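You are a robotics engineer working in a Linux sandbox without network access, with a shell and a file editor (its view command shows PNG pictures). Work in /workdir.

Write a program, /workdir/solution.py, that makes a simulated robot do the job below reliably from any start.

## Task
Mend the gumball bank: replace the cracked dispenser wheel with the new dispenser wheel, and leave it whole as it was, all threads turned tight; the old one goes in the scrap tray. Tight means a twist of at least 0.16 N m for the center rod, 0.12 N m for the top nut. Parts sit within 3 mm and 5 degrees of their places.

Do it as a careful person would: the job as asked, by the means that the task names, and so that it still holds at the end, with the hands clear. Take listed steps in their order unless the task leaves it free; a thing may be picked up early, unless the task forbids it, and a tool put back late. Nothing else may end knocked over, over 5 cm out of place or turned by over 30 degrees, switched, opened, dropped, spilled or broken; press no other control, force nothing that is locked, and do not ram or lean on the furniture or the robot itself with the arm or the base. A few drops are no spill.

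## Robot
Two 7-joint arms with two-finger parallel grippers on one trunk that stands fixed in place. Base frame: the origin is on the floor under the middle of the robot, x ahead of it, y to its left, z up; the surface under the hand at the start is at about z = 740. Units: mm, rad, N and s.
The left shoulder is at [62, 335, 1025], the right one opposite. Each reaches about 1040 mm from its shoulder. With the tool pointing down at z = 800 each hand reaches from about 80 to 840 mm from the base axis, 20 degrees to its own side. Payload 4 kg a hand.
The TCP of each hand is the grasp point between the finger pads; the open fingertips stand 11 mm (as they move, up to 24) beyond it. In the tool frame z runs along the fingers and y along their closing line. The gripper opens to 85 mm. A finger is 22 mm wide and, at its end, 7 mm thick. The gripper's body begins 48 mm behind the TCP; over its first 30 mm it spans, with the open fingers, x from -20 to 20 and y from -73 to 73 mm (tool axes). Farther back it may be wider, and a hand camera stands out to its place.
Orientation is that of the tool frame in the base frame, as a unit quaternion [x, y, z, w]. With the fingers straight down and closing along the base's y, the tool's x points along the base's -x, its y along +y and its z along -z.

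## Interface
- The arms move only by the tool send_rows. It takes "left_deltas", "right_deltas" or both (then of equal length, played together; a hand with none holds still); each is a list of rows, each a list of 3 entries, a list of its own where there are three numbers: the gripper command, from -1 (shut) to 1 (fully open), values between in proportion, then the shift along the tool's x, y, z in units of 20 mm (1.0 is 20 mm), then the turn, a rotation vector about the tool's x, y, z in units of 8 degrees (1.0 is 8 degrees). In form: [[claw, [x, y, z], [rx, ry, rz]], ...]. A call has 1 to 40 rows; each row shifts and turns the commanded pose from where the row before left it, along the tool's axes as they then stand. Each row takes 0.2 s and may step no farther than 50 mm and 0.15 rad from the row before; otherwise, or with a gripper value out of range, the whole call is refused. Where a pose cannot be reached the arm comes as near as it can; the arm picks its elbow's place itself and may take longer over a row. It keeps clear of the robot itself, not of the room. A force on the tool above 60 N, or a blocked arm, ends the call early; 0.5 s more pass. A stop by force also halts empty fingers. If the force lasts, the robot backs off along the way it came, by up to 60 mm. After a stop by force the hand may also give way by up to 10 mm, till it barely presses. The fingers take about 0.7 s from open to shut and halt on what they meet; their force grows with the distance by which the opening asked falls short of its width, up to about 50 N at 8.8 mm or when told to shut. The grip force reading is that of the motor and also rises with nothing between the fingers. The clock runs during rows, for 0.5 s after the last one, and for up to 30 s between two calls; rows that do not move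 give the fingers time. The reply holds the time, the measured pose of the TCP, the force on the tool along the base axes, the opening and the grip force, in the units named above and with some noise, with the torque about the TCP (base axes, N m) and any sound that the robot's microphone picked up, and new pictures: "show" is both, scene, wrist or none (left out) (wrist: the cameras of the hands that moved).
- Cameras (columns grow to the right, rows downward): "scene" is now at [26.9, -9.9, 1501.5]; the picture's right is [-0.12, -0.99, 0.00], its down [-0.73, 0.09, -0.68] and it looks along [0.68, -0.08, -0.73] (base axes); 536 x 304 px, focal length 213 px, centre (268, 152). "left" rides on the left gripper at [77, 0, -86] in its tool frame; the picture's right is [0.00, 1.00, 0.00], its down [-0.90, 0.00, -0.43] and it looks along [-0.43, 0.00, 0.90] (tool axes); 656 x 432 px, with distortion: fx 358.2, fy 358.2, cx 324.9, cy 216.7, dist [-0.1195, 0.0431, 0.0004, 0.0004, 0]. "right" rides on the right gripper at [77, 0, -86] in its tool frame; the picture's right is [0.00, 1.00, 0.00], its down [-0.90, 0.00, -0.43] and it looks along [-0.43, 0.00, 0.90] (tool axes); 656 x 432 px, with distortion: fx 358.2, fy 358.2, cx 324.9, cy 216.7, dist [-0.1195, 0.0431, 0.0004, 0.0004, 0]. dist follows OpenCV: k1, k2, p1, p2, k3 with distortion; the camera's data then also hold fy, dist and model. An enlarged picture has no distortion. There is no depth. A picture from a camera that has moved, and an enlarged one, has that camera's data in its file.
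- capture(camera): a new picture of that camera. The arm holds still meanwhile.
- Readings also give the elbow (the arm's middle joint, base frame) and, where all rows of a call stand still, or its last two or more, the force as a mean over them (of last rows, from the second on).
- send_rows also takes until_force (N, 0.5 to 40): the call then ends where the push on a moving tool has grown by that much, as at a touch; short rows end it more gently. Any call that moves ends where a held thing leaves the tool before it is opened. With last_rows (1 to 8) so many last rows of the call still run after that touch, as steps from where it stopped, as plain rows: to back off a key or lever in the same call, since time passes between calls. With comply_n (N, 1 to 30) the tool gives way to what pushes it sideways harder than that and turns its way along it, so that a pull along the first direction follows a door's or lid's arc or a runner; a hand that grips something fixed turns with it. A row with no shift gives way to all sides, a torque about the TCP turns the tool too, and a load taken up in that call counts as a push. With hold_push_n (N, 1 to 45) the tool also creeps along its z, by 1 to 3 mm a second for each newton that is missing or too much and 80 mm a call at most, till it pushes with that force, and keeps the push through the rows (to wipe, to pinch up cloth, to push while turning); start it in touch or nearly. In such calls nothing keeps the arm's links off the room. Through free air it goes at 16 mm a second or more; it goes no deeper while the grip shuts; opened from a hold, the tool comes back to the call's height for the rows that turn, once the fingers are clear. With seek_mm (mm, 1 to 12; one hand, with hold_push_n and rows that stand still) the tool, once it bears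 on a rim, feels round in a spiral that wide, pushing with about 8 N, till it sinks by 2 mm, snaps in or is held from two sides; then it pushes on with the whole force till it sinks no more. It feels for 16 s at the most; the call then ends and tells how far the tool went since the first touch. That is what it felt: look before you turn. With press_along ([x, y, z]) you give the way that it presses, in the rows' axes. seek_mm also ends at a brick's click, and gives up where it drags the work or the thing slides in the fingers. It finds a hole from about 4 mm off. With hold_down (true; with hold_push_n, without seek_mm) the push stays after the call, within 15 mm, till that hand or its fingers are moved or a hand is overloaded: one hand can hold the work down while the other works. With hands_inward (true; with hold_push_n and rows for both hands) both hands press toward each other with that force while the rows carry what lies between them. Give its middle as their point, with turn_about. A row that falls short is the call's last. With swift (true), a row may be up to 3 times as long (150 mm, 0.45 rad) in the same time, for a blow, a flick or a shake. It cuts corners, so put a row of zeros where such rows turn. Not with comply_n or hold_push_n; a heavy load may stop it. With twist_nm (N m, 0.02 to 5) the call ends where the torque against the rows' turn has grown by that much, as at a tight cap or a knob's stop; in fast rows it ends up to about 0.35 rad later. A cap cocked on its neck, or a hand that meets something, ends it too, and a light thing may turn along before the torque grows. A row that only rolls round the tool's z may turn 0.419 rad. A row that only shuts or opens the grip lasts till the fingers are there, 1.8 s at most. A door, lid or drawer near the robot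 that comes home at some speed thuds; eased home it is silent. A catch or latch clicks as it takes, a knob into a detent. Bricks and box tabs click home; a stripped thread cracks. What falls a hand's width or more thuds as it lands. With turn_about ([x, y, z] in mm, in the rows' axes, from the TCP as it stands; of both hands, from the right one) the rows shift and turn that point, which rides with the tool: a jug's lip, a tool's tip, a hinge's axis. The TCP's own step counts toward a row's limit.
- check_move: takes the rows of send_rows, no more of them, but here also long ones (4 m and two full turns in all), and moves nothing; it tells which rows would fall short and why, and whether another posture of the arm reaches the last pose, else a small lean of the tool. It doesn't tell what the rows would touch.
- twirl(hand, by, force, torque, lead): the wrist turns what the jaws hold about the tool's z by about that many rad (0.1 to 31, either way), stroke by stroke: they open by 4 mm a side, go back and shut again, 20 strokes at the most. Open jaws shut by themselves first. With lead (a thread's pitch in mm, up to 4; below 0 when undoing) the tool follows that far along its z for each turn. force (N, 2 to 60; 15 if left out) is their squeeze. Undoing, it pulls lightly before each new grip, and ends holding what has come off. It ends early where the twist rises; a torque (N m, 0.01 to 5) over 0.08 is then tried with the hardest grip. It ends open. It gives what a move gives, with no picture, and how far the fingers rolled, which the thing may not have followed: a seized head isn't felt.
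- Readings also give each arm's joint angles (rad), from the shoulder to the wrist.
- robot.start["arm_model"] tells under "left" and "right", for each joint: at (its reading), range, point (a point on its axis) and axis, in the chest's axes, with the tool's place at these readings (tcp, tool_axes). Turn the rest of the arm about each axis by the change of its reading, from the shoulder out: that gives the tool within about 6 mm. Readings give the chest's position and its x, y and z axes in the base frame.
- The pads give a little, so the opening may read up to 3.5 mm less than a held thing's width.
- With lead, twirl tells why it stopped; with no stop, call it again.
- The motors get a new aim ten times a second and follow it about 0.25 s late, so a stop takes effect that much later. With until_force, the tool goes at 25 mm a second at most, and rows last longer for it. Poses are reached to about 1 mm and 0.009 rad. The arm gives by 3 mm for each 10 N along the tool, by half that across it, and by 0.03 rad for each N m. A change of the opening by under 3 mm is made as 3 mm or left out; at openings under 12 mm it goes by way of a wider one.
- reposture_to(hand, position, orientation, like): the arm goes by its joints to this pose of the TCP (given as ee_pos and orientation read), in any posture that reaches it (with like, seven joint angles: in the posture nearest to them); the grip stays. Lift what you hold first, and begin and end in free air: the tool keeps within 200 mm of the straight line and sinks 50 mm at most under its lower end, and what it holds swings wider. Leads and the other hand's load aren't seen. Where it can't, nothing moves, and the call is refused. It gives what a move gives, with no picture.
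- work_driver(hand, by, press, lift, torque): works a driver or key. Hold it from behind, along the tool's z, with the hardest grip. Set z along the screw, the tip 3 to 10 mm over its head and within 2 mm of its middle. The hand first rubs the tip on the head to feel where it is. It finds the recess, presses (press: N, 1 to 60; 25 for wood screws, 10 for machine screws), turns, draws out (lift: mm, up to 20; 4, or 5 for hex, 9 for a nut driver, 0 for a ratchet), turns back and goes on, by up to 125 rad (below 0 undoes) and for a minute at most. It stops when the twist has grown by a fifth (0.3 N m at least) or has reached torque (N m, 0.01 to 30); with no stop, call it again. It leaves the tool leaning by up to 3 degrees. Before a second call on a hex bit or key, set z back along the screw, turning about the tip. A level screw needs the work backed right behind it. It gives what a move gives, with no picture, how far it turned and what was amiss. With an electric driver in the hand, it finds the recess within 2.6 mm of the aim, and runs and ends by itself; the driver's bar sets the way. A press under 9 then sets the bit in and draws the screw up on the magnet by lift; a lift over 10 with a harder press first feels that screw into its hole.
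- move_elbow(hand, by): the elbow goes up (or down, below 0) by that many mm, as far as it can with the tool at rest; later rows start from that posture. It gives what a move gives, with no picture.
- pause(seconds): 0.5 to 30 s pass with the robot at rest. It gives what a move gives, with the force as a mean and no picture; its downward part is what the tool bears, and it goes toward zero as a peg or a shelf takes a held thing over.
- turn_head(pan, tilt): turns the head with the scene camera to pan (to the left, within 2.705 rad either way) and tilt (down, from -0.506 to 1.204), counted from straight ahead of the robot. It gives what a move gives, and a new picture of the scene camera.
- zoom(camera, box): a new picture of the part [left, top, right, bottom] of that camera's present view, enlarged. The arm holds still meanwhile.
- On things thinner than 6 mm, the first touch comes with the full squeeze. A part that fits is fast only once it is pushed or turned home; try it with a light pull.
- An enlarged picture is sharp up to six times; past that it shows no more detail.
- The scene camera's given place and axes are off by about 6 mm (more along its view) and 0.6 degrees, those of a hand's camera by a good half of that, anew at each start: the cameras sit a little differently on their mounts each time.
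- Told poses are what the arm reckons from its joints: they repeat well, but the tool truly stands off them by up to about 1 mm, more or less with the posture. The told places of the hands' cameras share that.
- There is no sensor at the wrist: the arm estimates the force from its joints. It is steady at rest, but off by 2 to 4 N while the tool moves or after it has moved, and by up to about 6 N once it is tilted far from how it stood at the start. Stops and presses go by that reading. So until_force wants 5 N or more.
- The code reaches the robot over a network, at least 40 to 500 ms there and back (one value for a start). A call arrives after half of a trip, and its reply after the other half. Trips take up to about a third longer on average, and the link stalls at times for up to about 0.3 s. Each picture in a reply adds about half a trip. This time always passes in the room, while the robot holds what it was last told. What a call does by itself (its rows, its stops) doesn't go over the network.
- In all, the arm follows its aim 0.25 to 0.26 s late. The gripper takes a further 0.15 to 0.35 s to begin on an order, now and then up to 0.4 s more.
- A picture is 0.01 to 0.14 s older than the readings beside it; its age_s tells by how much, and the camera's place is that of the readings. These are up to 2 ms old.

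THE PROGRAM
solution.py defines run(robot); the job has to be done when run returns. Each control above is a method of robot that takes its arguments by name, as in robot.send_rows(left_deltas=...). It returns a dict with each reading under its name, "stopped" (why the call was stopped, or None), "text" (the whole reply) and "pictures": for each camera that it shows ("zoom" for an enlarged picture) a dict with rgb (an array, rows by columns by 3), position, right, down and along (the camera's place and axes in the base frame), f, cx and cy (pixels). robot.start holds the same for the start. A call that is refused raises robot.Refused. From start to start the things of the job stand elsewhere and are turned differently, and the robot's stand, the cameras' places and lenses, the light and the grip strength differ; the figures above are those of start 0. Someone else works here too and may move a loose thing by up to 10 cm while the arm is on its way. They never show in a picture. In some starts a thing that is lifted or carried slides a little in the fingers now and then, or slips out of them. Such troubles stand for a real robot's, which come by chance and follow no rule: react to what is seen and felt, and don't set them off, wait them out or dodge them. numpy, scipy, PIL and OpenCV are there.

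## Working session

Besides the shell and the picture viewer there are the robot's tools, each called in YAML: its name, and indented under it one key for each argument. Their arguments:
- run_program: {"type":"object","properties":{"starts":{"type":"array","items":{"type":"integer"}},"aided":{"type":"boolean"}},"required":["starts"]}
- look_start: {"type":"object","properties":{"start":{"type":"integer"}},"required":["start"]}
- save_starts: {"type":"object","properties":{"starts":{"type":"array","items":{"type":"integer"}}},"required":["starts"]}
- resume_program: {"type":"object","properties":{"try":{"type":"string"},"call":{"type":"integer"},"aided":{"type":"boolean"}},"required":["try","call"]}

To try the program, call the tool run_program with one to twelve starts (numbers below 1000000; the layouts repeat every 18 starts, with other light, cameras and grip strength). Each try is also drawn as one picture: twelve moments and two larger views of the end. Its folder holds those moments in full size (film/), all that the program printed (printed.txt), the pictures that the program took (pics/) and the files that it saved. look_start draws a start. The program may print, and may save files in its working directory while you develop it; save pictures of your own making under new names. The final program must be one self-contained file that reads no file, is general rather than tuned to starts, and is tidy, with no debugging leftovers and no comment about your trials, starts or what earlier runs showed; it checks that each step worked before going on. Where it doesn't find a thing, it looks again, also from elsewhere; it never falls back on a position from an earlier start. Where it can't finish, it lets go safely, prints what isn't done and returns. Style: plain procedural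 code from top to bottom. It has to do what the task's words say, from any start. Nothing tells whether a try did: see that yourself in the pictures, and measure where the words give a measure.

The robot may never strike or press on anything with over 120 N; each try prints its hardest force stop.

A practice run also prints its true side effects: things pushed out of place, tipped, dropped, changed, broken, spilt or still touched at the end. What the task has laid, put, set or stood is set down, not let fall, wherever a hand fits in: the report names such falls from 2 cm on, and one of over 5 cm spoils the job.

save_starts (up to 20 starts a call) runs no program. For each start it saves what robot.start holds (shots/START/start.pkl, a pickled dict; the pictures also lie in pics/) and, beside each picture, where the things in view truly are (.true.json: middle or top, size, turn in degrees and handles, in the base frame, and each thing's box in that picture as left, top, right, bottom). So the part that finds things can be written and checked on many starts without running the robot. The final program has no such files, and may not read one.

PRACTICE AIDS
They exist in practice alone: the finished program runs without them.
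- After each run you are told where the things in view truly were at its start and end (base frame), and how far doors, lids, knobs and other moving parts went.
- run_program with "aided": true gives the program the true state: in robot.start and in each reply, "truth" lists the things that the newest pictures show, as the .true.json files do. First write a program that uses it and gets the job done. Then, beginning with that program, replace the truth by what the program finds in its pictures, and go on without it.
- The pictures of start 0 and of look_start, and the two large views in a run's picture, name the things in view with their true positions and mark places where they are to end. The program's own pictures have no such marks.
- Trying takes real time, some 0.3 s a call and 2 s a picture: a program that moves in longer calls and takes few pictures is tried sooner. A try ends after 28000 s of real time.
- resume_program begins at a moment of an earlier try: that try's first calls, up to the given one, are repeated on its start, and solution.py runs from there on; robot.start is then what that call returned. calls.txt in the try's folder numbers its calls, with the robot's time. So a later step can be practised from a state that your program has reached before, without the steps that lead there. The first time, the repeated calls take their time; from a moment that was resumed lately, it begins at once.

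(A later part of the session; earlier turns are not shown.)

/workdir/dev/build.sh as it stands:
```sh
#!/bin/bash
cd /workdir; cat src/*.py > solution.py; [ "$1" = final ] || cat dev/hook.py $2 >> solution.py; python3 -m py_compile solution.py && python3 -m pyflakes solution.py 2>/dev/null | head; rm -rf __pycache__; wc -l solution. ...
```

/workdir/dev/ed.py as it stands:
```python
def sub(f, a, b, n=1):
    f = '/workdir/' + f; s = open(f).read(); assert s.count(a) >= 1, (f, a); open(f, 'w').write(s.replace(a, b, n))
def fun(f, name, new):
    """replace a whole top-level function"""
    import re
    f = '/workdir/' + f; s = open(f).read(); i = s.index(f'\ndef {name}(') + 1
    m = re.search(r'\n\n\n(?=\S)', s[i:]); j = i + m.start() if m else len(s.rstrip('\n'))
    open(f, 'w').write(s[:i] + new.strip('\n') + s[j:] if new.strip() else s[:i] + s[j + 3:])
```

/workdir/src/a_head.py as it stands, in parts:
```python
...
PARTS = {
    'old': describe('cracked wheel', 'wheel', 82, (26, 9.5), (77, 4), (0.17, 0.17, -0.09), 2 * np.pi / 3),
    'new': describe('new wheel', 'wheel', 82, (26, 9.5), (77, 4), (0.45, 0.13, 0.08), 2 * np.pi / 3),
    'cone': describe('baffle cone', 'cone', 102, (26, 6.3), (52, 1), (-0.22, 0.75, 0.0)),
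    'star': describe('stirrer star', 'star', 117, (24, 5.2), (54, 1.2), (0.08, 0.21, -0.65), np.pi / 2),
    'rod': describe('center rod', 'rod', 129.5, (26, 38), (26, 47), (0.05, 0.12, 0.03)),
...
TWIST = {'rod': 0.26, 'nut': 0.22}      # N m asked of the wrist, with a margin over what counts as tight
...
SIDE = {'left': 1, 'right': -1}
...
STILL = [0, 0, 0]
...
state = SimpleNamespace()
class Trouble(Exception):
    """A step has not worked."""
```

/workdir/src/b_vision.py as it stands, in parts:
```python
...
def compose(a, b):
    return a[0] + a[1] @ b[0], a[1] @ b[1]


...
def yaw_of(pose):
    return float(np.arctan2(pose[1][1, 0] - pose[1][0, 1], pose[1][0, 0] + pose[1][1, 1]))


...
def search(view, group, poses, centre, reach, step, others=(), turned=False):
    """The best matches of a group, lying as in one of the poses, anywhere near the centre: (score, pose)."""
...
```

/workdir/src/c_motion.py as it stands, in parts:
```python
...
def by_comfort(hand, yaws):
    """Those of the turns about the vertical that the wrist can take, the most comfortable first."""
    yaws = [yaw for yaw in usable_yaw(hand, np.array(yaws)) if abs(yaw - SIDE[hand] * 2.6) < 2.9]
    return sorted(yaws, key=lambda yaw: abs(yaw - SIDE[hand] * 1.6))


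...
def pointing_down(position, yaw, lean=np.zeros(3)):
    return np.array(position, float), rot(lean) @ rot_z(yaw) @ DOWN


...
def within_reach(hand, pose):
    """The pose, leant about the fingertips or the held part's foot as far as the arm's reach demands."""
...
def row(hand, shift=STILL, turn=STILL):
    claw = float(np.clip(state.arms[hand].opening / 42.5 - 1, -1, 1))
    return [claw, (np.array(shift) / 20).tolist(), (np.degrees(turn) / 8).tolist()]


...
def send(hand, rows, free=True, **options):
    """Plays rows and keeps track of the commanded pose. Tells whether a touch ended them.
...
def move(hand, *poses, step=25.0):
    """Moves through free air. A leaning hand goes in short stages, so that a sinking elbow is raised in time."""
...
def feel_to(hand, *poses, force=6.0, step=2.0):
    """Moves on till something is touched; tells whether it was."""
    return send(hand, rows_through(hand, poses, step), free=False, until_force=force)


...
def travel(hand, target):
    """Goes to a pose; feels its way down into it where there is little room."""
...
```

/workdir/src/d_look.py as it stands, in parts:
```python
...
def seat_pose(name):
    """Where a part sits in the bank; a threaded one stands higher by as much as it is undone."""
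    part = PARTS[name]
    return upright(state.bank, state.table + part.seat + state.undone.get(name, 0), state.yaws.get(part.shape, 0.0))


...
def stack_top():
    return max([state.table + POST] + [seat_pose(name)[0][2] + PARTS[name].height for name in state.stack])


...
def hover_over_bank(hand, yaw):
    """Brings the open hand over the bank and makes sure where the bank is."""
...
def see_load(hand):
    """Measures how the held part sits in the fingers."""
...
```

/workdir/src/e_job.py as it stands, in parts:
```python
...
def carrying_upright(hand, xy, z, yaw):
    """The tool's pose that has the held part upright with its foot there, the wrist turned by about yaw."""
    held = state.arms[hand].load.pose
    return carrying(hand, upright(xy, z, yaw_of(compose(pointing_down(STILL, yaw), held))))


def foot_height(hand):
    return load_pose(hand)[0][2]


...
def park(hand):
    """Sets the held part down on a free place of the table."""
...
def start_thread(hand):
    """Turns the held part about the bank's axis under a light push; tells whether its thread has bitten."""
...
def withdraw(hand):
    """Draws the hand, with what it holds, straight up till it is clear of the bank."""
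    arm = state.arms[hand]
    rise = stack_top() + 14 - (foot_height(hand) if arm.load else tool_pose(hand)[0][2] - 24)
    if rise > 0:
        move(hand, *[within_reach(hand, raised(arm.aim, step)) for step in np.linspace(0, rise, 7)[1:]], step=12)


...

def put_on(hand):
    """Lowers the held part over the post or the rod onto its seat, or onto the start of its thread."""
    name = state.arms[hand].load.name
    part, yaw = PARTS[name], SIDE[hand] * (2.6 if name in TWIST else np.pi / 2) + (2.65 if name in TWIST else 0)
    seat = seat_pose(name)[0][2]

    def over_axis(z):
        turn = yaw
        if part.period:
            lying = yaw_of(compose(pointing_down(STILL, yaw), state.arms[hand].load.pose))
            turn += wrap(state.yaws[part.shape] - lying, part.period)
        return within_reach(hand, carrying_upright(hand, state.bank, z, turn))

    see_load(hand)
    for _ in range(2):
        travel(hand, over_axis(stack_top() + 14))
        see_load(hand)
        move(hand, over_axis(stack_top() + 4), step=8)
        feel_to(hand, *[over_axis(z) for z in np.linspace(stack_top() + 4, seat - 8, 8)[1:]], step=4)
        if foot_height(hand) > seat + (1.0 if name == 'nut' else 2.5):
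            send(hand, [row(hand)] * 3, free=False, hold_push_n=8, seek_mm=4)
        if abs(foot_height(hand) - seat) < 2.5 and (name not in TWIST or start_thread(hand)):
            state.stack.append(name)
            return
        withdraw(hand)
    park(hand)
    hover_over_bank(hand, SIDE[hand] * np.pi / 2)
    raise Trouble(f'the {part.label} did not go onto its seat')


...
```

```bash
cd /workdir; python3 - <<'E'
import glob,re,numpy as np,collections
seat=dict(new=82,cone=102,star=117,rod=135.5,globe=93,collar=189,lid=199,nut=225)
D=collections.defaultdict(list); P=collections.defaultdict(list)
for f in glob.glob('runs/0[12][0-9]_*/log.txt')+glob.glob('runs/032*/log.txt'):
    if int(f[5:8])<17: continue
    L=open(f).read().split('\n'); m=[re.search(r'table ([\d.]+)',l) for l in L if 'END' in l]
    if not m: continue
    table=float(m[0][1]); mode=None; name=None
    for l in L:
        if '> put_on' in l: mode='put'
        if '> park' in l: mode='park'
        if '> lay_down' in l or '> pick_up' in l or '> lift_off' in l or '> find_tray' in l: mode=None
        k=re.search(r' load (\w+) ',l)
        if k: name=k[1]
        k=re.search(r'feel True .* foot ([\d.]+)',l)
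        if k and mode=='put': D[name].append(float(k[1])-table-seat[name]); mode=None
        if k and mode=='park': P[name].append(float(k[1])-table); mode=None
for n,v in D.items(): print('seat',n,len(v),np.round(np.percentile(v,[0,5,50,95,100]),1))
for n,v in P.items(): print('park',n,len(v),np.round(np.percentile(v,[0,5,50,95,100]),1))
E
cat > solution.py <<'E'
def run(robot):
    r=robot.capture(camera='right'); print(r['right_ee_pos'] if 'right_ee_pos' in r else robot.start['right_ee_pos'], [(t['centre'],t['tilt'],t['foot_top_z']) for t in r['truth'] if 'globe' in t['name']])
E
```

```text
seat new 23 [-0.5 -0.2  0.1  0.6  1. ]
seat cone 23 [-0.3 -0.1  0.3  0.6  1.3]
seat star 23 [-1.  -0.8 -0.1 11.  12.1]
seat rod 23 [-0.6 -0.5  0.1  0.8  1. ]
seat globe 23 [0.5 0.9 1.3 2.5 5.2]
seat collar 23 [-0.5 -0.2  0.1  0.8  0.8]
seat lid 23 [-0.7 -0.6  0.2  0.7  1.1]
seat nut 22 [-0.9 -0.7 -0.2  0.6  0.8]
park nut 51 [-0.9 -0.6 -0.1  0.4  0.5]
park lid 49 [-0.2 -0.1  0.2  0.7  0.7]
park collar 50 [-0.5 -0.3  0.1  0.6  0.7]
park globe 49 [0.6 1.  1.4 2.  2.3]
park rod 47 [-0.9 -0.6 -0.2  0.3  0.5]
park cone 45 [-0.6 -0.1  0.3  0.8 18.7]
park star 45 [-0.9 -0.7 -0.1  0.4  0.5]
park old 58 [-0.7 -0.3  0.4  4.   6.6]
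park new 1 [0.1 0.1 0.1 0.1 0.1]
```

resume_program:
  try: "031_start111"
  call: 350
  aided: true

```text
start 111: the program ran to its end; ended at 885 s after 1 calls; force stops 0; side effects: gb globe is still touched; picture: runs/033_start111/film.png
truly, at the start (base frame, mm): new dispenser wheel middle [480.0, -461.0, 750.0], turned -133.0 degrees; baffle cone middle [575.0, -150.0, 849.0], turned -90.0 degrees; stirrer star middle [575.0, -150.0, 863.0], turned -90.0 degrees; clear globe middle [575.0, -150.0, 884.0], turned -90.0 degrees; neck collar middle [575.0, -150.0, 937.0], turned -90.0 degrees; domed lid middle [575.0, -150.0, 949.0], turned -90.0 degrees; center rod middle [575.0, -150.0, 918.0], turned -90.0 degrees; top nut middle [575.0, -150.0, 967.0], turned -90.0 degrees; cracked dispenser wheel middle [575.0, -150.0, 832.0], turned -90.0 degrees; scrap top [614.0, 245.0, 744.0], turned -125.0 degrees; gumball bank stand middle [574.0, -150.0, 810.0], turned -90.0 degrees; scrap tray middle [614.0, 245.0, 755.0], turned -125.0 degrees
truly, at the end (base frame, mm): new dispenser wheel middle [576.0, -150.0, 832.0], turned -90.0 degrees; baffle cone middle [575.0, -150.0, 849.0], turned -90.0 degrees; stirrer star middle [575.0, -150.0, 863.0], turned 180.0 degrees; clear globe middle [575.0, -151.0, 884.0], turned -90.0 degrees; neck collar middle [391.0, -351.0, 748.0], turned -90.0 degrees; domed lid middle [401.0, -240.0, 750.0], turned -90.0 degrees; center rod middle [575.0, -150.0, 918.0], turned 98.0 degrees; top nut middle [480.0, -320.0, 748.0], turned 30.0 degrees; cracked dispenser wheel middle [615.0, 247.0, 754.0], turned -30.0 degrees; scrap top [614.0, 245.0, 744.0], turned -125.0 degrees; gumball bank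 stand middle [575.0, -150.0, 810.0], turned -90.0 degrees; gumball bank leaflet middle [809.0, -401.0, 873.0], turned -77.0 degrees; scrap tray middle [614.0, 245.0, 755.0], turned -125.0 degrees
[574.3, -149.4, 943.5] [([575.0, -151.0, 884.0], 0, [833.0, 935.0])]
```

```bash
cd /workdir; python3 - <<'E'
import glob,re
for f in sorted(glob.glob('runs/0[0-3][0-9]_*/log.txt')):
    L=open(f).read().split('\n')
    for i,l in enumerate(L):
        if 'slipped out' in l and 'slipped out' not in L[i-1] and '!' in l:
            call=[x for x in L[max(0,i-4):i] if 'CALL' in x]
            n=sum('close_on' in x and 'nut' not in x and 'rod' not in x for x in L[:i])
            c=re.search(r'\} (\[.*?\]) \[.*?\] \[.*?\] ([\d.]+).*?(row \d+)?',call[-1]) if call else None
            print(f[5:-8], l.split()[0], l.split()[1], ' '.join(l.split()[3:4]+l.split()[6:8]), c and c[1], c and c[2], 'thud' if call and 'thud' in call[-1] else '')
E
```

```text
014_start11 78 212.8 park domed lid [514.0, -178.8, 960.2] 42.4 thud
014_start11 376 960.0 park domed lid [560.1, -340.5, 779.5] 41.6 
014_start3 391 887.3 put_on top nut [524.2, -243.8, 959.7] 17.9 thud
014_start5 224 562.5 find_tray cracked wheel [541.7, 156.9, 851.3] 17.3 
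014_start8 371 867.4 put_on domed lid [501.6, -97.6, 933.7] 44.0 thud
017_start14 252 529.8 put_on new wheel [487.7, -65.5, 849.4] 16.8 
017_start14 384 845.3 pick_up domed lid [560.0, -240.1, 782.1] 44.4 
017_start14 398 862.4 put_on domed lid [572.9, -206.2, 860.4] 44.4 
017_start14 428 904.3 put_on top nut [581.9, -60.6, 997.8] 17.1 thud
017_start20 232 562.5 find_tray cracked wheel [581.0, 255.8, 788.1] 17.9 
020_start10 440 1009.0 lift_off cracked wheel [575.7, 50.2, 927.3] 14.8 
020_start9 260 578.3 lift_off clear globe [625.4, -98.5, 978.9] 40.7 
022_start14 80 198.8 park domed lid [598.6, -97.8, 969.2] 44.4 thud
025_start10 88 261.6 pick_up top nut [507.9, -92.7, 818.9] 18.1 
025_start14 232 498.2 pick_up clear globe [390.8, -269.8, 866.4] 40.2 
025_start17 148 321.5 lay_down domed lid [429.4, -64.1, 792.9] 44.0 
025_start8 88 216.1 pick_up top nut [562.2, 43.5, 805.5] 16.0 
030_start3 329 568.4 park clear globe [390.9, -75.4, 866.3] 38.4 
```

```bash
cd /workdir; python3 - <<'E'
import glob,re,collections,numpy as np
D=collections.defaultdict(list)
for f in sorted(glob.glob('runs/0[0-3][0-9]_*/log.txt')):
    if int(f[5:8]) not in (17,22,32,14): continue
    for l in open(f):
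        k=re.search(r' load (\w+) True <([-\d.]+),([-\d.]+),([-\d.]+) y[-\d.]+ t([-\d.]+),([-\d.]+)>',l)
        if k and abs(float(k[5]))<15 and abs(float(k[6]))<15: D[k[1]].append((float(k[4]),np.hypot(float(k[5]),float(k[6]))))
for n,v in D.items():
    v=np.array(v); m=np.median(v[:,0]); d=v[:,0]-m
    print(n,len(v),'median',m,'5/95',np.round(np.percentile(d,[5,95]),1),'slid',np.round(np.sort(d[d>1.5]),1),'tilts',np.round(np.sort(v[v[:,1]>2.5,1]),0))
E
```

```text
nut 103 median 27.4 5/95 [-1.1  1.5] slid [1.6 1.6 1.7 1.7 1.9] tilts []
lid 106 median 27.6 5/95 [-0.8  0.7] slid [2.8] tilts []
collar 105 median 25.8 5/95 [-0.7  1.2] slid [1.6] tilts []
globe 124 median 110.3 5/95 [-1.2  1. ] slid [2.8 4.2 4.9 6.3] tilts []
rod 105 median 62.8 5/95 [-1.8  1.2] slid [ 1.6  3.1  5.3 10.6] tilts []
star 105 median 29.3 5/95 [-0.9  0.9] slid [] tilts []
cone 106 median 30.0 5/95 [-0.9  1.3] slid [1.6 1.8 5. ] tilts [ 5. 15.]
old 120 median 33.6 5/95 [-1.   3.5] slid [3.5 4.  4.2 4.4 4.4 4.4 4.5] tilts [3. 3. 3. 3. 3. 3.]
new 70 median 33.5 5/95 [-0.8  0.8] slid [] tilts []
```

```bash
cd /workdir; python3 - <<'E'
exec(open('dev/ed.py').read())
fun('src/e_job.py','put_on','''
def put_on(hand):
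    """Lowers the held part over the post or the rod onto its seat, turned as it was, or onto its thread's start."""
    load = state.arms[hand].load
    name, part = load.name, PARTS[load.name]
    yaw = SIDE[hand] * 2.6 + 2.65 if name in TWIST else SIDE[hand] * np.pi / 2
    seat, slack = seat_pose(name)[0][2], 3.5 if name == 'globe' else 2.5

    def over_axis(z):
        turn = state.yaws[part.shape] - yaw_of(compose(pointing_down(STILL, 0), load.pose))
        turns = [] if name in TWIST else by_comfort(hand, turn + np.arange(0, 6, part.period or 6))
        return within_reach(hand, carrying_upright(hand, state.bank, z, (turns + [yaw])[0]))

    see_load(hand)
    for _ in range(2):
        travel(hand, over_axis(stack_top() + 14))
        see_load(hand)
        move(hand, over_axis(stack_top() + 4), step=8)
        feel_to(hand, *[over_axis(z) for z in np.linspace(stack_top() + 4, seat - 8, 8)[1:]], step=4)
        if foot_height(hand) > seat + (1.0 if name == 'nut' else slack):
            send(hand, [row(hand)] * 3, free=False, hold_push_n=8, seek_mm=4)
        if abs(foot_height(hand) - seat) < slack and (name not in TWIST or start_thread(hand)):
            state.stack.append(name)
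            return
        withdraw(hand)
    park(hand)
    hover_over_bank(hand, SIDE[hand] * np.pi / 2)
    raise Trouble(f'the {part.label} did not go onto its seat')
''')
E
awk 'length>120{print FILENAME": "FNR}' src/*.py; dev/build.sh
```

```text
1763 solution.py
```

run_program:
  starts: [112,113,114,115,116,117,118,119,120,121,122,123]
  aided: true

```text
start 112: the program ran to its end; ended at 1118 s after 480 calls; force stops 0; side effects: none; picture: runs/034_start112/film.png
truly, at the start (base frame, mm): new dispenser wheel middle [666.0, -183.0, 750.0], turned 139.0 degrees; baffle cone middle [625.0, 0.0, 849.0], turned -90.0 degrees; stirrer star middle [625.0, 0.0, 863.0], turned -90.0 degrees; clear globe middle [625.0, 0.0, 884.0], turned -90.0 degrees; neck collar middle [625.0, 0.0, 937.0], turned -90.0 degrees; domed lid middle [625.0, 0.0, 949.0], turned -90.0 degrees; center rod middle [625.0, 0.0, 918.0], turned -90.0 degrees; top nut middle [625.0, 0.0, 967.0], turned -90.0 degrees; cracked dispenser wheel middle [625.0, 0.0, 832.0], turned -90.0 degrees; scrap top [624.0, 317.0, 744.0], turned -87.0 degrees
truly, at the end (base frame, mm): new dispenser wheel middle [625.0, 0.0, 832.0], turned 30.0 degrees; baffle cone middle [625.0, 0.0, 849.0], turned -91.0 degrees; clear globe middle [625.0, -1.0, 884.0], turned -90.0 degrees; neck collar middle [625.0, -1.0, 937.0], turned -90.0 degrees; domed lid middle [625.0, -1.0, 949.0], turned -90.0 degrees; center rod middle [625.0, 0.0, 919.0], turned 97.0 degrees; top nut middle [625.0, 0.0, 967.0], turned -174.0 degrees; cracked dispenser wheel middle [624.0, 318.0, 754.0], turned -90.0 degrees; scrap top [624.0, 317.0, 744.0], turned -87.0 degrees
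Trouble: the top nut slipped out of the fingers.
The bank is mended.

start 113: the program ran to its end; ended at 1045 s after 432 calls; force stops 0; side effects: none; picture: runs/034_start113/film.png
truly, at the start (base frame, mm): new dispenser wheel middle [516.0, -416.0, 750.0], turned -59.0 degrees; baffle cone middle [575.0, -100.0, 849.0], turned -90.0 degrees; stirrer star middle [575.0, -100.0, 863.0], turned -90.0 degrees; clear globe middle [575.0, -100.0, 884.0], turned -90.0 degrees; neck collar middle [575.0, -100.0, 937.0], turned -90.0 degrees; domed lid middle [575.0, -100.0, 949.0], turned -90.0 degrees; center rod middle [575.0, -100.0, 918.0], turned -90.0 degrees; top nut middle [575.0, -100.0, 967.0], turned -90.0 degrees; cracked dispenser wheel middle [575.0, -100.0, 832.0], turned -90.0 degrees; scrap top [636.0, 140.0, 744.0], turned -80.0 degrees; gumball bank stand middle [574.0, -100.0, 810.0], turned -90.0 degrees; scrap tray middle [636.0, 140.0, 755.0], turned -80.0 degrees
truly, at the end (base frame, mm): new dispenser wheel middle [575.0, -100.0, 832.0], turned -90.0 degrees; baffle cone middle [575.0, -101.0, 849.0], turned -90.0 degrees; clear globe middle [575.0, -100.0, 884.0], turned -90.0 degrees; neck collar middle [575.0, -100.0, 937.0], turned -89.0 degrees; domed lid middle [575.0, -100.0, 949.0], turned -90.0 degrees; top nut middle [575.0, -100.0, 967.0], turned -60.0 degrees; cracked dispenser wheel middle [637.0, 144.0, 754.0], turned -119.0 degrees; scrap top [636.0, 140.0, 744.0], turned -80.0 degrees
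The bank is mended.

start 114: the program ran to its end; ended at 1087 s after 424 calls; force stops 0; side effects: none; picture: runs/034_start114/film.png
truly, at the start (base frame, mm): new dispenser wheel middle [600.0, -291.0, 750.0], turned 11.0 degrees; baffle cone middle [625.0, 0.0, 849.0], turned -90.0 degrees; clear globe middle [625.0, 0.0, 884.0], turned -90.0 degrees; neck collar middle [625.0, 0.0, 937.0], turned -90.0 degrees; domed lid middle [625.0, 0.0, 949.0], turned -90.0 degrees; center rod middle [625.0, 0.0, 918.0], turned -90.0 degrees; top nut middle [625.0, 0.0, 967.0], turned -90.0 degrees; cracked dispenser wheel middle [625.0, 0.0, 832.0], turned -90.0 degrees; scrap top [575.0, 250.0, 744.0], turned -114.0 degrees; scrap tray middle [575.0, 250.0, 755.0], turned -114.0 degrees; gumball bank stand middle [624.0, 0.0, 810.0], turned -90.0 degrees
truly, at the end (base frame, mm): new dispenser wheel middle [625.0, -1.0, 832.0], turned 31.0 degrees; baffle cone middle [625.0, 0.0, 849.0], turned -91.0 degrees; clear globe middle [625.0, -1.0, 884.0], turned -90.0 degrees; neck collar middle [625.0, 0.0, 937.0], turned -90.0 degrees; domed lid middle [625.0, 0.0, 949.0], turned -96.0 degrees; center rod middle [625.0, 0.0, 919.0], turned 105.0 degrees; top nut middle [625.0, 0.0, 967.0], turned 31.0 degrees; cracked dispenser wheel middle [576.0, 251.0, 754.0], turned -90.0 degrees; scrap top [575.0, 250.0, 744.0], turned -114.0 degrees
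The bank is mended.

start 115: the program ran to its end; ended at 1003 s after 423 calls; force stops 0; side effects: none; picture: runs/034_start115/film.png
truly, at the start (base frame, mm): new dispenser wheel middle [598.0, -213.0, 750.0], turned 17.0 degrees; baffle cone middle [575.0, -50.0, 849.0], turned -90.0 degrees; stirrer star middle [575.0, -50.0, 863.0], turned -90.0 degrees; clear globe middle [575.0, -50.0, 884.0], turned -90.0 degrees; neck collar middle [575.0, -50.0, 937.0], turned -90.0 degrees; domed lid middle [575.0, -50.0, 949.0], turned -90.0 degrees; center rod middle [575.0, -50.0, 918.0], turned -90.0 degrees; top nut middle [575.0, -50.0, 967.0], turned -90.0 degrees; cracked dispenser wheel middle [575.0, -50.0, 832.0], turned -90.0 degrees; scrap top [715.0, 173.0, 744.0], turned -123.0 degrees; gumball bank stand middle [574.0, -50.0, 810.0], turned -90.0 degrees; scrap tray middle [715.0, 173.0, 755.0], turned -123.0 degrees
truly, at the end (base frame, mm): new dispenser wheel middle [574.0, -50.0, 832.0], turned 150.0 degrees; baffle cone middle [575.0, -50.0, 849.0], turned -90.0 degrees; clear globe middle [576.0, -50.0, 884.0], turned -90.0 degrees; neck collar middle [575.0, -50.0, 937.0], turned -98.0 degrees; domed lid middle [575.0, -50.0, 949.0], turned -96.0 degrees; center rod middle [575.0, -50.0, 919.0], turned 97.0 degrees; top nut middle [575.0, -50.0, 967.0], turned 33.0 degrees; cracked dispenser wheel middle [717.0, 175.0, 754.0], turned -150.0 degrees; scrap top [715.0, 173.0, 744.0], turned -123.0 degrees
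The bank is mended.

start 116: the program ran to its end; ended at 1133 s after 422 calls; force stops 0; side effects: none; picture: runs/034_start116/film.png
truly, at the start (base frame, mm): new dispenser wheel middle [599.0, -302.0, 750.0], turned -136.0 degrees; baffle cone middle [625.0, -50.0, 849.0], turned -90.0 degrees; stirrer star middle [625.0, -50.0, 863.0], turned -90.0 degrees; clear globe middle [625.0, -50.0, 884.0], turned -90.0 degrees; neck collar middle [625.0, -50.0, 937.0], turned -90.0 degrees; domed lid middle [625.0, -50.0, 949.0], turned -90.0 degrees; center rod middle [625.0, -50.0, 918.0], turned -90.0 degrees; top nut middle [625.0, -50.0, 967.0], turned -90.0 degrees; cracked dispenser wheel middle [625.0, -50.0, 832.0], turned -90.0 degrees; scrap top [715.0, 289.0, 744.0], turned -58.0 degrees
truly, at the end (base frame, mm): new dispenser wheel middle [625.0, -50.0, 832.0], turned -90.0 degrees; baffle cone middle [626.0, -50.0, 849.0], turned -93.0 degrees; clear globe middle [626.0, -51.0, 884.0], turned -90.0 degrees; neck collar middle [625.0, -50.0, 937.0], turned -90.0 degrees; domed lid middle [626.0, -50.0, 949.0], turned -90.0 degrees; top nut middle [625.0, -50.0, 967.0], turned 26.0 degrees; cracked dispenser wheel middle [716.0, 290.0, 754.0], turned -150.0 degrees; scrap top [715.0, 289.0, 744.0], turned -58.0 degrees
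The bank is mended.

start 117: the program ran to its end; ended at 1034 s after 424 calls; force stops 0; side effects: none; picture: runs/034_start117/film.png
truly, at the start (base frame, mm): new dispenser wheel middle [461.0, -314.0, 750.0], turned 147.0 degrees; baffle cone middle [625.0, -100.0, 849.0], turned -90.0 degrees; stirrer star middle [625.0, -100.0, 863.0], turned -90.0 degrees; clear globe middle [625.0, -100.0, 884.0], turned -90.0 degrees; neck collar middle [625.0, -100.0, 937.0], turned -90.0 degrees; domed lid middle [625.0, -100.0, 949.0], turned -90.0 degrees; center rod middle [625.0, -100.0, 918.0], turned -90.0 degrees; top nut middle [625.0, -100.0, 967.0], turned -90.0 degrees; cracked dispenser wheel middle [625.0, -100.0, 832.0], turned -90.0 degrees; scrap top [684.0, 301.0, 744.0], turned -75.0 degrees; gumball bank stand middle [624.0, -100.0, 810.0], turned -90.0 degrees
truly, at the end (base frame, mm): new dispenser wheel middle [625.0, -100.0, 832.0], turned 150.0 degrees; baffle cone middle [625.0, -101.0, 849.0], turned -89.0 degrees; clear globe middle [625.0, -100.0, 884.0], turned -90.0 degrees; neck collar middle [625.0, -100.0, 937.0], turned -90.0 degrees; domed lid middle [625.0, -100.0, 949.0], turned -90.0 degrees; top nut middle [625.0, -100.0, 967.0], turned -60.0 degrees; cracked dispenser wheel middle [686.0, 298.0, 754.0], turned -60.0 degrees; scrap top [684.0, 301.0, 744.0], turned -75.0 degrees
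The bank is mended.

start 118: the program ran to its end; ended at 1095 s after 432 calls; force stops 0; side effects: none; picture: runs/034_start118/film.png
truly, at the start (base frame, mm): new dispenser wheel middle [539.0, -210.0, 750.0], turned -24.0 degrees; baffle cone middle [575.0, 50.0, 849.0], turned -90.0 degrees; stirrer star middle [575.0, 50.0, 863.0], turned -90.0 degrees; clear globe middle [575.0, 50.0, 884.0], turned -90.0 degrees; neck collar middle [575.0, 50.0, 937.0], turned -90.0 degrees; domed lid middle [575.0, 50.0, 949.0], turned -90.0 degrees; center rod middle [575.0, 50.0, 918.0], turned -90.0 degrees; top nut middle [575.0, 50.0, 967.0], turned -90.0 degrees; cracked dispenser wheel middle [575.0, 50.0, 832.0], turned -90.0 degrees; scrap top [745.0, 306.0, 744.0], turned -123.0 degrees; gumball bank stand middle [575.0, 50.0, 810.0], turned -90.0 degrees
truly, at the end (base frame, mm): new dispenser wheel middle [576.0, 50.0, 832.0], turned 30.0 degrees; baffle cone middle [575.0, 50.0, 849.0], turned -90.0 degrees; clear globe middle [575.0, 49.0, 884.0], turned -90.0 degrees; neck collar middle [576.0, 49.0, 937.0], turned -90.0 degrees; domed lid middle [575.0, 49.0, 949.0], turned -91.0 degrees; center rod middle [575.0, 50.0, 919.0], turned 98.0 degrees; top nut middle [575.0, 50.0, 967.0], turned 27.0 degrees; cracked dispenser wheel middle [748.0, 306.0, 754.0], turned -60.0 degrees; scrap top [745.0, 306.0, 744.0], turned -123.0 degrees
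The bank is mended.

start 119: the program ran to its end; ended at 999 s after 422 calls; force stops 0; side effects: none; picture: runs/034_start119/film.png
truly, at the start (base frame, mm): new dispenser wheel middle [575.0, -306.0, 750.0], turned 138.0 degrees; baffle cone middle [625.0, -150.0, 849.0], turned -90.0 degrees; stirrer star middle [625.0, -150.0, 863.0], turned -90.0 degrees; clear globe middle [625.0, -150.0, 884.0], turned -90.0 degrees; neck collar middle [625.0, -150.0, 937.0], turned -90.0 degrees; domed lid middle [625.0, -150.0, 949.0], turned -90.0 degrees; center rod middle [625.0, -150.0, 918.0], turned -90.0 degrees; top nut middle [625.0, -150.0, 967.0], turned -90.0 degrees; cracked dispenser wheel middle [625.0, -150.0, 832.0], turned -90.0 degrees; scrap top [575.0, 116.0, 744.0], turned -89.0 degrees
truly, at the end (base frame, mm): new dispenser wheel middle [625.0, -150.0, 832.0], turned -90.0 degrees; baffle cone middle [625.0, -150.0, 849.0], turned -90.0 degrees; clear globe middle [625.0, -150.0, 884.0], turned -90.0 degrees; neck collar middle [626.0, -150.0, 937.0], turned -90.0 degrees; domed lid middle [625.0, -151.0, 949.0], turned -90.0 degrees; center rod middle [625.0, -150.0, 919.0], turned 97.0 degrees; top nut middle [625.0, -150.0, 967.0], turned 97.0 degrees; cracked dispenser wheel middle [576.0, 107.0, 754.0], turned -60.0 degrees; scrap top [575.0, 116.0, 744.0], turned -89.0 degrees
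The bank is mended.

start 120: the program ran to its end; ended at 1026 s after 424 calls; force stops 0; side effects: none; picture: runs/034_start120/film.png
truly, at the start (base frame, mm): new dispenser wheel middle [490.0, -190.0, 750.0], turned 87.0 degrees; baffle cone middle [575.0, -50.0, 849.0], turned -90.0 degrees; stirrer star middle [575.0, -50.0, 863.0], turned -90.0 degrees; clear globe middle [575.0, -50.0, 884.0], turned -90.0 degrees; neck collar middle [575.0, -50.0, 937.0], turned -90.0 degrees; domed lid middle [575.0, -50.0, 949.0], turned -90.0 degrees; center rod middle [575.0, -50.0, 918.0], turned -90.0 degrees; top nut middle [575.0, -50.0, 967.0], turned -90.0 degrees; cracked dispenser wheel middle [575.0, -50.0, 832.0], turned -90.0 degrees; scrap top [565.0, 189.0, 744.0], turned -102.0 degrees; gumball bank stand middle [574.0, -50.0, 810.0], turned -90.0 degrees; scrap tray middle [565.0, 189.0, 755.0], turned -102.0 degrees
truly, at the end (base frame, mm): new dispenser wheel middle [575.0, -51.0, 832.0], turned -90.0 degrees; baffle cone middle [576.0, -51.0, 849.0], turned -90.0 degrees; stirrer star middle [575.0, -50.0, 863.0], turned -2.0 degrees; clear globe middle [575.0, -51.0, 884.0], turned -90.0 degrees; neck collar middle [574.0, -51.0, 937.0], turned -90.0 degrees; domed lid middle [575.0, -51.0, 949.0], turned -89.0 degrees; center rod middle [575.0, -50.0, 919.0], turned 88.0 degrees; top nut middle [575.0, -50.0, 967.0], turned 59.0 degrees; cracked dispenser wheel middle [566.0, 189.0, 754.0], turned -150.0 degrees; scrap top [565.0, 189.0, 744.0], turned -102.0 degrees
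The bank is mended.

start 121: the program ran to its end; ended at 998 s after 438 calls; force stops 0; side effects: none; picture: runs/034_start121/film.png
truly, at the start (base frame, mm): new dispenser wheel middle [674.0, -294.0, 750.0], turned -7.0 degrees; baffle cone middle [575.0, -50.0, 849.0], turned -90.0 degrees; stirrer star middle [575.0, -50.0, 863.0], turned -90.0 degrees; clear globe middle [575.0, -50.0, 884.0], turned -90.0 degrees; neck collar middle [575.0, -50.0, 937.0], turned -90.0 degrees; domed lid middle [575.0, -50.0, 949.0], turned -90.0 degrees; center rod middle [575.0, -50.0, 918.0], turned -90.0 degrees; top nut middle [575.0, -50.0, 967.0], turned -90.0 degrees; cracked dispenser wheel middle [575.0, -50.0, 832.0], turned -90.0 degrees; scrap top [704.0, 318.0, 744.0], turned -114.0 degrees; gumball bank stand middle [574.0, -50.0, 810.0], turned -90.0 degrees
truly, at the end (base frame, mm): new dispenser wheel middle [575.0, -50.0, 832.0], turned -90.0 degrees; baffle cone middle [575.0, -50.0, 849.0], turned -90.0 degrees; clear globe middle [575.0, -51.0, 884.0], turned -90.0 degrees; neck collar middle [575.0, -51.0, 937.0], turned -90.0 degrees; domed lid middle [575.0, -50.0, 949.0], turned -90.0 degrees; center rod middle [575.0, -50.0, 919.0], turned 98.0 degrees; top nut middle [575.0, -50.0, 967.0], turned 30.0 degrees; cracked dispenser wheel middle [706.0, 318.0, 754.0], turned -112.0 degrees; scrap top [704.0, 318.0, 744.0], turned -114.0 degrees
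The bank is mended.

start 122: the program ran to its end; ended at 1228 s after 427 calls; force stops 0; side effects: none; picture: runs/034_start122/film.png
truly, at the start (base frame, mm): new dispenser wheel middle [428.0, -93.0, 750.0], turned 87.0 degrees; baffle cone middle [625.0, 0.0, 849.0], turned -90.0 degrees; stirrer star middle [625.0, 0.0, 863.0], turned -90.0 degrees; clear globe middle [625.0, 0.0, 884.0], turned -90.0 degrees; neck collar middle [625.0, 0.0, 937.0], turned -90.0 degrees; domed lid middle [625.0, 0.0, 949.0], turned -90.0 degrees; center rod middle [625.0, 0.0, 918.0], turned -90.0 degrees; top nut middle [625.0, 0.0, 967.0], turned -90.0 degrees; cracked dispenser wheel middle [625.0, 0.0, 832.0], turned -90.0 degrees; scrap top [546.0, 240.0, 744.0], turned -72.0 degrees
truly, at the end (base frame, mm): new dispenser wheel middle [626.0, 0.0, 832.0], turned 30.0 degrees; baffle cone middle [625.0, 0.0, 849.0], turned -91.0 degrees; clear globe middle [625.0, -1.0, 884.0], turned -90.0 degrees; neck collar middle [625.0, 0.0, 937.0], turned -90.0 degrees; domed lid middle [625.0, 0.0, 949.0], turned -90.0 degrees; center rod middle [625.0, 0.0, 919.0], turned 87.0 degrees; top nut middle [625.0, 0.0, 967.0], turned 39.0 degrees; cracked dispenser wheel middle [546.0, 240.0, 754.0], turned 91.0 degrees; scrap top [546.0, 240.0, 744.0], turned -72.0 degrees
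The bank is mended.

start 123: the program ran to its end; ended at 1124 s after 441 calls; force stops 0; side effects: none; picture: runs/034_start123/film.png
truly, at the start (base frame, mm): new dispenser wheel middle [532.0, -303.0, 750.0], turned 113.0 degrees; baffle cone middle [575.0, -100.0, 849.0], turned -90.0 degrees; stirrer star middle [575.0, -100.0, 863.0], turned -90.0 degrees; clear globe middle [575.0, -100.0, 884.0], turned -90.0 degrees; neck collar middle [575.0, -100.0, 937.0], turned -90.0 degrees; domed lid middle [575.0, -100.0, 949.0], turned -90.0 degrees; center rod middle [575.0, -100.0, 918.0], turned -90.0 degrees; top nut middle [575.0, -100.0, 967.0], turned -90.0 degrees; cracked dispenser wheel middle [575.0, -100.0, 832.0], turned -90.0 degrees; scrap top [552.0, 178.0, 744.0], turned -111.0 degrees
truly, at the end (base frame, mm): new dispenser wheel middle [576.0, -100.0, 832.0], turned 150.0 degrees; baffle cone middle [576.0, -100.0, 849.0], turned -90.0 degrees; clear globe middle [576.0, -101.0, 884.0], turned -90.0 degrees; neck collar middle [575.0, -101.0, 937.0], turned -90.0 degrees; domed lid middle [575.0, -101.0, 949.0], turned -90.0 degrees; top nut middle [575.0, -100.0, 967.0], turned 60.0 degrees; cracked dispenser wheel middle [546.0, 178.0, 754.0], turned -151.0 degrees; scrap top [552.0, 178.0, 744.0], turned -111.0 degrees
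The bank is mended.
```

```bash
cd /workdir; cat dev/build.sh; dev/build.sh final; wc -l solution.py; grep -n -i "hook\|truth\|open(\|pickle\|import " solution.py; python -c "import ast;ast.parse(open('solution.py').read());print('ok')"
```

```text
#!/bin/bash
cd /workdir; cat src/*.py > solution.py; [ "$1" = final ] || cat dev/hook.py $2 >> solution.py; python3 -m py_compile solution.py && python3 -m pyflakes solution.py 2>/dev/null | head; rm -rf __pycache__; wc -l solution.py
1687 solution.py
1687 solution.py
6:from contextlib import suppress
7:from functools import lru_cache
8:from itertools import product
9:from types import SimpleNamespace
11:import cv2
12:import numpy as np
13:from scipy import ndimage
14:from scipy.optimize import least_squares
15:from scipy.spatial.transform import Rotation
ok
```

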